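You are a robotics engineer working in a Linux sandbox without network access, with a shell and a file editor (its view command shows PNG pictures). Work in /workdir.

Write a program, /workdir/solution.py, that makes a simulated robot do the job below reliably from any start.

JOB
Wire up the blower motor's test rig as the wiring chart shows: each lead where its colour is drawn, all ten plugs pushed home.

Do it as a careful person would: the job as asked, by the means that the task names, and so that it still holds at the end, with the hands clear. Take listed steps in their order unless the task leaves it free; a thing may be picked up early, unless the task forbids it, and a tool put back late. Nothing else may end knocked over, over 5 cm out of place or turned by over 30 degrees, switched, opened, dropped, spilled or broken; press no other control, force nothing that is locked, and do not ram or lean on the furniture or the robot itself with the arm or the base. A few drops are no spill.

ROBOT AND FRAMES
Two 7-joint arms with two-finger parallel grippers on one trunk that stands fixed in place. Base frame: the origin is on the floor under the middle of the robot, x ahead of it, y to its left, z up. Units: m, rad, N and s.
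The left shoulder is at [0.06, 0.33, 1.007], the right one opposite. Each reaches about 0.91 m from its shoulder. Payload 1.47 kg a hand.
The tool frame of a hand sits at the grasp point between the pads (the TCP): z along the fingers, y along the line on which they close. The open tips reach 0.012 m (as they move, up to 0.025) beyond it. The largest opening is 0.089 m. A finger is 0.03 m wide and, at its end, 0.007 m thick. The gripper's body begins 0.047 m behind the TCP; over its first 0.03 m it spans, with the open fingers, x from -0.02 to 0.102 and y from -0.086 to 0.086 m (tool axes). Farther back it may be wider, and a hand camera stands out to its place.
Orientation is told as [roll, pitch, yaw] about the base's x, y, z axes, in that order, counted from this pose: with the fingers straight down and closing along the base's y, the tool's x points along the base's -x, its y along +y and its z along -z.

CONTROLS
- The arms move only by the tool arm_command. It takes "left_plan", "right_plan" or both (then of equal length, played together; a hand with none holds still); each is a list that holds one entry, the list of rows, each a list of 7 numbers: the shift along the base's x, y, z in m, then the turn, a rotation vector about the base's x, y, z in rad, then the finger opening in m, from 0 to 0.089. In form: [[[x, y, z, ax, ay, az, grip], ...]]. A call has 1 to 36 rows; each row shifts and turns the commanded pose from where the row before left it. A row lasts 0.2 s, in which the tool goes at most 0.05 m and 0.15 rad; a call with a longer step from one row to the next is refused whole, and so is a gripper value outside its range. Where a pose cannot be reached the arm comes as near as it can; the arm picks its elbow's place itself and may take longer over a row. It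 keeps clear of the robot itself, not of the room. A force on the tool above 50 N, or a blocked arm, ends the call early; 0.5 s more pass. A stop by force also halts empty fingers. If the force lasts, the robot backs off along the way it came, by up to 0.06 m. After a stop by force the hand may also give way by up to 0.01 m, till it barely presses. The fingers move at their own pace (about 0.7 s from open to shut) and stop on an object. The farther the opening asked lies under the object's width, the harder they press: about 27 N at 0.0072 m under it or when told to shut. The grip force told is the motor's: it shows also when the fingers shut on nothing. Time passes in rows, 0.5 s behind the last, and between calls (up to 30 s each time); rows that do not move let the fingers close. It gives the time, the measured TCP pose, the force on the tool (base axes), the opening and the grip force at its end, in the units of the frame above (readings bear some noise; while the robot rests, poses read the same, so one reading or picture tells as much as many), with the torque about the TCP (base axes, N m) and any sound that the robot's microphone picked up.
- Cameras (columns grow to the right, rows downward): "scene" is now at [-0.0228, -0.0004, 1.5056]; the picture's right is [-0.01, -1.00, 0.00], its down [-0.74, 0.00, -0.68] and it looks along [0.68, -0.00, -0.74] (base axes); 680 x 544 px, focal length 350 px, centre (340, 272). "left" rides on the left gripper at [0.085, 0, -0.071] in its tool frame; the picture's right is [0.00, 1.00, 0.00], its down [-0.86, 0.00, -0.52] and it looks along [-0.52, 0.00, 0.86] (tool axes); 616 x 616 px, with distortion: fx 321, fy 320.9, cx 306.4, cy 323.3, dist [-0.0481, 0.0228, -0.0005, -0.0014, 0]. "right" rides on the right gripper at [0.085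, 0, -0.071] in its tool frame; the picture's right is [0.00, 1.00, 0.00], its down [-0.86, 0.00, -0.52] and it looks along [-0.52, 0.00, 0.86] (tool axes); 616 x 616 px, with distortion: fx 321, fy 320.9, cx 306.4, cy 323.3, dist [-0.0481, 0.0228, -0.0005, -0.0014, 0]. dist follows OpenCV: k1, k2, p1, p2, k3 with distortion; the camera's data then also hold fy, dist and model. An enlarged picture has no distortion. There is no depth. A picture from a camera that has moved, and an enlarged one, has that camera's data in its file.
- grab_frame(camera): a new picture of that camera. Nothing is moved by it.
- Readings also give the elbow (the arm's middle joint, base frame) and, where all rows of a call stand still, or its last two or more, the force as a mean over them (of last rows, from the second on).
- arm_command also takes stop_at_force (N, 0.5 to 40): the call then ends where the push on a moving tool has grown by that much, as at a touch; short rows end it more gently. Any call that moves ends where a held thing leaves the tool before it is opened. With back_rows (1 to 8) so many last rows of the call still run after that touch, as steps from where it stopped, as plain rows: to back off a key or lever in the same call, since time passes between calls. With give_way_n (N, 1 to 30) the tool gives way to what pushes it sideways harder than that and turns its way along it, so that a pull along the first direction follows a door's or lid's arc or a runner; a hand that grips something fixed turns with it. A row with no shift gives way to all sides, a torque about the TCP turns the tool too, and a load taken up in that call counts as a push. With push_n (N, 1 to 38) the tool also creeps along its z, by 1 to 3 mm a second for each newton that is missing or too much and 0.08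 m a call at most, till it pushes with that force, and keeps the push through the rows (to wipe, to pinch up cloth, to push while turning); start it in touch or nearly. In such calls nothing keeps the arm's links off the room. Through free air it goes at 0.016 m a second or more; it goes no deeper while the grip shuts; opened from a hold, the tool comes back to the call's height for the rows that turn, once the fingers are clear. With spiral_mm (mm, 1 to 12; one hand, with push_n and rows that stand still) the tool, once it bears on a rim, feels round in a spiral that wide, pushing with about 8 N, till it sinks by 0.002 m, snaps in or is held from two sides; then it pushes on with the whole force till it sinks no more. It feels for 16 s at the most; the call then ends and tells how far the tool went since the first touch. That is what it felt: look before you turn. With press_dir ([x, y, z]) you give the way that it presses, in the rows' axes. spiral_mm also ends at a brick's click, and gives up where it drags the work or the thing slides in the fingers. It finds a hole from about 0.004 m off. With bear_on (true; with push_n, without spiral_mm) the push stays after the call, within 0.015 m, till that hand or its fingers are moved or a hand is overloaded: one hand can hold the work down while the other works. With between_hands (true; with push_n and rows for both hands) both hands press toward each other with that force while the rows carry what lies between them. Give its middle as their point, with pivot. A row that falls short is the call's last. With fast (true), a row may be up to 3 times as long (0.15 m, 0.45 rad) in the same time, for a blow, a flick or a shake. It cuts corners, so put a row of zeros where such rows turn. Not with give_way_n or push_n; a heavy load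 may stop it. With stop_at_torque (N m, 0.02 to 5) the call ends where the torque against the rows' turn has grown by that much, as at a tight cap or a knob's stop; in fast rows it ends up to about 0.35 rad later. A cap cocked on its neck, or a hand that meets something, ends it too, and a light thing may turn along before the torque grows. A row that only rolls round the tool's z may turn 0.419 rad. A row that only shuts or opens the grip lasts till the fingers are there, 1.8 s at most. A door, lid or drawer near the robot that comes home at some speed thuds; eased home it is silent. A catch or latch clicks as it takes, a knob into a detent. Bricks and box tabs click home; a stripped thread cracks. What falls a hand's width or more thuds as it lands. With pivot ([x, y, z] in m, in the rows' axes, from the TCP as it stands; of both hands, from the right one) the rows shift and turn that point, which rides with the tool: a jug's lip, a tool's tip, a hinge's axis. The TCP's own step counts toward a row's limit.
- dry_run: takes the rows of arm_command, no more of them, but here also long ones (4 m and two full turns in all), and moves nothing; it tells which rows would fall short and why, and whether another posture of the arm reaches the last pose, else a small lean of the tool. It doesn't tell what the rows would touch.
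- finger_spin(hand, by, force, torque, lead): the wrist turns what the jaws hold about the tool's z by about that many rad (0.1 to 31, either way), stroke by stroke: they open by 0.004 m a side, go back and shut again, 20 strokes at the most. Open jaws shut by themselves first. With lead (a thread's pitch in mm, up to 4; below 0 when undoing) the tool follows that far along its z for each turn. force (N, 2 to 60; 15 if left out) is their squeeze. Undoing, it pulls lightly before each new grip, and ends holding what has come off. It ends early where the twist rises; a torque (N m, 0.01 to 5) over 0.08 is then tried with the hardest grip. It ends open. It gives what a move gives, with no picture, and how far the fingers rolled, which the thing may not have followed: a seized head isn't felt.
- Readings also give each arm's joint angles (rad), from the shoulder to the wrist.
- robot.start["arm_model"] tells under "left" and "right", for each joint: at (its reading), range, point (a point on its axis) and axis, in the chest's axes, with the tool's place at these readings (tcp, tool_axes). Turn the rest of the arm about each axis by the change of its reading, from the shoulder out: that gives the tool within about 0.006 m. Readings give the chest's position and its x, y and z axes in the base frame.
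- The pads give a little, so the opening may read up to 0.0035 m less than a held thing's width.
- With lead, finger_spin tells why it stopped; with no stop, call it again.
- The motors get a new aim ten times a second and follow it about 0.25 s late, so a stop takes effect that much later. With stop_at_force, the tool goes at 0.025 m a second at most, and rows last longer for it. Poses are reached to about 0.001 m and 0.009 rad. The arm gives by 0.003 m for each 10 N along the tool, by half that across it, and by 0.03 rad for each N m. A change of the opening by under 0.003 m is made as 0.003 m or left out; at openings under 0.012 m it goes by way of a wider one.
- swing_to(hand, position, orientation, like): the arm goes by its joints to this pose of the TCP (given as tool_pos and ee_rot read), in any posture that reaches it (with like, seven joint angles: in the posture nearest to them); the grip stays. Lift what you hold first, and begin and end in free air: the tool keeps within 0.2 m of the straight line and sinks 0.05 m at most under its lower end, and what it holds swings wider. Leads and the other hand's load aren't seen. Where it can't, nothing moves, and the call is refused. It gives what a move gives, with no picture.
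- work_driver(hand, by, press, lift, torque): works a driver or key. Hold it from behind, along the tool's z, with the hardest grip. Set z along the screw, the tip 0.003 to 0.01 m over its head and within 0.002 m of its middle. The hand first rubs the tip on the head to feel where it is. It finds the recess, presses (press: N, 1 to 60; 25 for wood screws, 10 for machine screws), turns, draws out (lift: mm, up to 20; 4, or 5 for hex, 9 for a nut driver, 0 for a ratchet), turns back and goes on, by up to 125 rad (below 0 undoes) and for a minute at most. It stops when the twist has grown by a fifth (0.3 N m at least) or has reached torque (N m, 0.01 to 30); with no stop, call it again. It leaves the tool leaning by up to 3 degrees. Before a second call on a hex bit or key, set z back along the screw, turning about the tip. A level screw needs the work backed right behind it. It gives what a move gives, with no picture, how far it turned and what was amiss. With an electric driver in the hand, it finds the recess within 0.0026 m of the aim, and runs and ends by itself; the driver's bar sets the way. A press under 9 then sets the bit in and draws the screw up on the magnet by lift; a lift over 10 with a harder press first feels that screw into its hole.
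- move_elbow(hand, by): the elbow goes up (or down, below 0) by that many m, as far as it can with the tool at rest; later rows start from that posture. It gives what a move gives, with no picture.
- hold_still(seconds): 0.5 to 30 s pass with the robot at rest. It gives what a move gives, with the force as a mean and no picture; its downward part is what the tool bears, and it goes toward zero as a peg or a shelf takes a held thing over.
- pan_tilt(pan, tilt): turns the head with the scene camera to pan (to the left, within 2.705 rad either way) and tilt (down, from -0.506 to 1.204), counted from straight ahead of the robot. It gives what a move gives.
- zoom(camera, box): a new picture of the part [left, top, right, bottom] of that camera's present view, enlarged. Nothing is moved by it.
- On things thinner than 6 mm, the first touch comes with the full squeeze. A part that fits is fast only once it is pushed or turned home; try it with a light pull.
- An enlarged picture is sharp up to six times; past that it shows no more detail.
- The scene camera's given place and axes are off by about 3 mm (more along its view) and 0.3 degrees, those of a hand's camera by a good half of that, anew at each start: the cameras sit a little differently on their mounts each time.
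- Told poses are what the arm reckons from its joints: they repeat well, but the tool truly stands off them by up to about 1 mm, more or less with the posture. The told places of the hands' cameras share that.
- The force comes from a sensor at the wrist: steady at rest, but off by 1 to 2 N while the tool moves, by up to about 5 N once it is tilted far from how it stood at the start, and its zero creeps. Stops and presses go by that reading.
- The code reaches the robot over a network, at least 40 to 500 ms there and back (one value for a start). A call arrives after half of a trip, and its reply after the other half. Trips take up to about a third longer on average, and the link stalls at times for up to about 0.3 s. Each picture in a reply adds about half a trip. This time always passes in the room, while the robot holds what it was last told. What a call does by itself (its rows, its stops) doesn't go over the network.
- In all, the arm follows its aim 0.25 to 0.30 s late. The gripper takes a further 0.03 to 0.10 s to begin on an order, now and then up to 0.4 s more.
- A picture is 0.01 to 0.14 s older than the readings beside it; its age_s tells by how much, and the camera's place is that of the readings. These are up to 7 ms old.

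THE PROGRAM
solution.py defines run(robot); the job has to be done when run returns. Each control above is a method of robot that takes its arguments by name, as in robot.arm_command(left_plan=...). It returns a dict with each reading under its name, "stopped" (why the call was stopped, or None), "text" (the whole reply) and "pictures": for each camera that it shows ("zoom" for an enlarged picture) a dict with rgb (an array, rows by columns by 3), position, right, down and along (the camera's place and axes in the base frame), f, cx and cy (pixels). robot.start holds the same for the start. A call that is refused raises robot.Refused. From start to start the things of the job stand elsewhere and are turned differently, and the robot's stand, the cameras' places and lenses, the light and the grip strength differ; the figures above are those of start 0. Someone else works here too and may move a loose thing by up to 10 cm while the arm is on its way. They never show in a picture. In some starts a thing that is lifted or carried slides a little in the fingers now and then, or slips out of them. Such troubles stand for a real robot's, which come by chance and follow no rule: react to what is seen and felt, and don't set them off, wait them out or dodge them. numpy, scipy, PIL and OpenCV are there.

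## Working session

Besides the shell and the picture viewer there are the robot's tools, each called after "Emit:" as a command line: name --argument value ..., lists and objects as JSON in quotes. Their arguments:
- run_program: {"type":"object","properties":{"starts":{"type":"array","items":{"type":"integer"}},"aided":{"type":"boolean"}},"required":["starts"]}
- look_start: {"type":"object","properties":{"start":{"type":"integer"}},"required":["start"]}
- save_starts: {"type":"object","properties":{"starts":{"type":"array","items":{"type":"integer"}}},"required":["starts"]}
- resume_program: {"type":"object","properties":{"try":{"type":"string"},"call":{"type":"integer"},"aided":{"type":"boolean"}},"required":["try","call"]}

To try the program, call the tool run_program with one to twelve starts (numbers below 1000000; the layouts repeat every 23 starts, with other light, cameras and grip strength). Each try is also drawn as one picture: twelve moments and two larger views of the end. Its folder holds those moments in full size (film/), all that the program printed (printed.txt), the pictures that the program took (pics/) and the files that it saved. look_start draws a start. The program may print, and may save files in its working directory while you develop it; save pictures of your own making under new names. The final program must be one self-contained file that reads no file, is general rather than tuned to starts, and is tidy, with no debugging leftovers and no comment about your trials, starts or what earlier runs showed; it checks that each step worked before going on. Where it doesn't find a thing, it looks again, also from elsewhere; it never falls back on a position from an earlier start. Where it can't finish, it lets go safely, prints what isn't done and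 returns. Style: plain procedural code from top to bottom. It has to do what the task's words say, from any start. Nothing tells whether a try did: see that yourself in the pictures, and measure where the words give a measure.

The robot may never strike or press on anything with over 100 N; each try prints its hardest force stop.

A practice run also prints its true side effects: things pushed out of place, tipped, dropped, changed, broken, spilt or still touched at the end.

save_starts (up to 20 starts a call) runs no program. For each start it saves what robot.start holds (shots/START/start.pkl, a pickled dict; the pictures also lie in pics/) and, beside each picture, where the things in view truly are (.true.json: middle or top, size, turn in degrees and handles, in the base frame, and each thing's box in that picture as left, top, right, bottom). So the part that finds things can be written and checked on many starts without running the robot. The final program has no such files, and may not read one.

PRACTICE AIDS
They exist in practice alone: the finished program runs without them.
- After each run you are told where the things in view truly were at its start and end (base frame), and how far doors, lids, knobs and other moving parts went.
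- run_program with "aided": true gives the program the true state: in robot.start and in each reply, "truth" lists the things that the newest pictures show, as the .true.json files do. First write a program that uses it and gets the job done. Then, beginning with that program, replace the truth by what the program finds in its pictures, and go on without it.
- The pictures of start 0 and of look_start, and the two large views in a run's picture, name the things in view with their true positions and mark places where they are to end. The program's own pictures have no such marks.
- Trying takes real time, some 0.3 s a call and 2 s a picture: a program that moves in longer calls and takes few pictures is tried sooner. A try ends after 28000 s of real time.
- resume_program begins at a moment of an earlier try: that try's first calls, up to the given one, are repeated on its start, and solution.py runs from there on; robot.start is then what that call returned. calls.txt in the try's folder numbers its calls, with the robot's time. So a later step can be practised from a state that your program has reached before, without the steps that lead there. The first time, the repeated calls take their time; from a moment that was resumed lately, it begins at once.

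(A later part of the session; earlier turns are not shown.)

Emit:
resume_program --try "040_start1020" --call 53

```text
start 1020: the program ran to its end; ended at 97 s after 0 calls; force stops 0; side effects: none; picture: runs/041_start1020/film.png
truly, at the start (base frame, m): green test lead middle [0.531, 0.418, 0.723]; green plug middle [0.548, 0.601, 0.726], turned -5.0 degrees; green plug middle [0.514, 0.235, 0.726], turned 175.0 degrees; red test lead middle [0.59, -0.191, 0.724]; red plug middle [0.602, -0.009, 0.726], turned -4.0 degrees; red plug middle [0.575, -0.374, 0.726], turned 175.0 degrees; blue test lead middle [0.549, 0.305, 0.723]; blue plug middle [0.543, 0.489, 0.726], turned 2.0 degrees; blue plug middle [0.556, 0.122, 0.726], turned -178.0 degrees; black test lead middle [0.584, -0.133, 0.723]; black plug middle [0.642, 0.042, 0.726], turned -18.0 degrees; black plug middle [0.533, -0.309, 0.726], turned 169.0 degrees; yellow test lead middle [0.661, 0.433, 0.723]; yellow plug middle [0.691, 0.614, 0.726], turned -10.0 degrees; yellow plug middle [0.63, 0.252, 0.726], turned 170.0 degrees
truly, at the end (base frame, m): green test lead middle [0.531, 0.418, 0.723]; green plug middle [0.548, 0.601, 0.726], turned -5.0 degrees; green plug middle [0.514, 0.235, 0.726], turned 175.0 degrees; red test lead middle [0.58, -0.147, 0.724]; red plug middle [0.598, 0.035, 0.726], turned -8.0 degrees; red plug middle [0.577, -0.331, 0.726], turned -178.0 degrees; blue test lead middle [0.549, 0.305, 0.723]; blue plug middle [0.543, 0.489, 0.726], turned 2.0 degrees; blue plug middle [0.556, 0.122, 0.726], turned -178.0 degrees; black test lead middle [0.584, -0.133, 0.723]; black plug middle [0.642, 0.042, 0.726], turned -18.0 degrees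; black plug middle [0.533, -0.309, 0.726], turned 169.0 degrees; yellow test lead middle [0.661, 0.433, 0.723]; yellow plug middle [0.691, 0.614, 0.726], turned -10.0 degrees; yellow plug middle [0.63, 0.252, 0.726], turned 170.0 degrees
left_tool_pos: [0.5982, -0.0056, 0.8762]
left_finger_gap: 0.0
left_finger_force: 22.9
right_tool_pos: [0.3396, -0.5803, 0.9787]
right_finger_gap: 0.0236
right_finger_force: 0.0
heard: thud
stopped in row 3 (left hand): the held thing left the tool; the commanded pose is now the measured one
```

Emit:
resume_program --try "040_start1023" --call 93

```text
start 1023: the program ran to its end; ended at 191 s after 0 calls; force stops 0; side effects: none; picture: runs/042_start1023/film.png
truly, at the start (base frame, m): green test lead middle [0.637, 0.219, 0.723]; green plug middle [0.659, 0.401, 0.726], turned -7.0 degrees; green plug middle [0.616, 0.037, 0.726], turned 173.0 degrees; red test lead middle [0.628, -0.089, 0.723]; red plug middle [0.655, 0.092, 0.726], turned -8.0 degrees; red plug middle [0.602, -0.271, 0.726], turned 172.0 degrees; blue test lead middle [0.569, 0.274, 0.723]; blue plug middle [0.573, 0.456, 0.726], turned -4.0 degrees; blue plug middle [0.571, 0.092, 0.726], turned 178.0 degrees; black test lead middle [0.546, -0.214, 0.723]; black plug middle [0.576, -0.032, 0.726], turned -9.0 degrees; black plug middle [0.516, -0.395, 0.726], turned 171.0 degrees; yellow test lead middle [0.565, 0.213, 0.724]; yellow plug middle [0.605, 0.392, 0.726], turned -14.0 degrees; yellow plug middle [0.531, 0.033, 0.726], turned 169.0 degrees
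truly, at the end (base frame, m): green test lead middle [0.637, 0.219, 0.723]; green plug middle [0.659, 0.401, 0.726], turned -7.0 degrees; green plug middle [0.616, 0.037, 0.726], turned 173.0 degrees; red test lead middle [0.628, -0.089, 0.723]; red plug middle [0.655, 0.092, 0.726], turned -8.0 degrees; red plug middle [0.602, -0.271, 0.726], turned 172.0 degrees; blue test lead middle [0.569, 0.274, 0.723]; blue plug middle [0.573, 0.456, 0.726], turned -4.0 degrees; blue plug middle [0.571, 0.092, 0.726], turned 178.0 degrees; black test lead middle [0.546, -0.214, 0.723]; black plug middle [0.576, -0.032, 0.726], turned -9.0 degrees; black plug middle [0.516, -0.395, 0.726], turned 171.0 degrees; yellow test lead middle [0.559, 0.222, 0.735]; yellow plug middle [0.684, 0.303, 0.765], turned -90.0 degrees; yellow plug middle [0.556, 0.057, 0.726], turned -159.0 degrees
left_tool_pos: [0.5296, 0.0795, 0.797]
left_finger_gap: 0.0
left_finger_force: 21.9
right_tool_pos: [0.3407, -0.5788, 0.9796]
right_finger_gap: 0.0236
right_finger_force: 0.2
stopped in row 1 (left hand): the held thing left the tool; the commanded pose is now the measured one
```

```bash
cd /workdir && cp final_v039.py solution.py && cmp solution.py runs/040_start1023/solution.py && echo restored
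```

```text
restored
```

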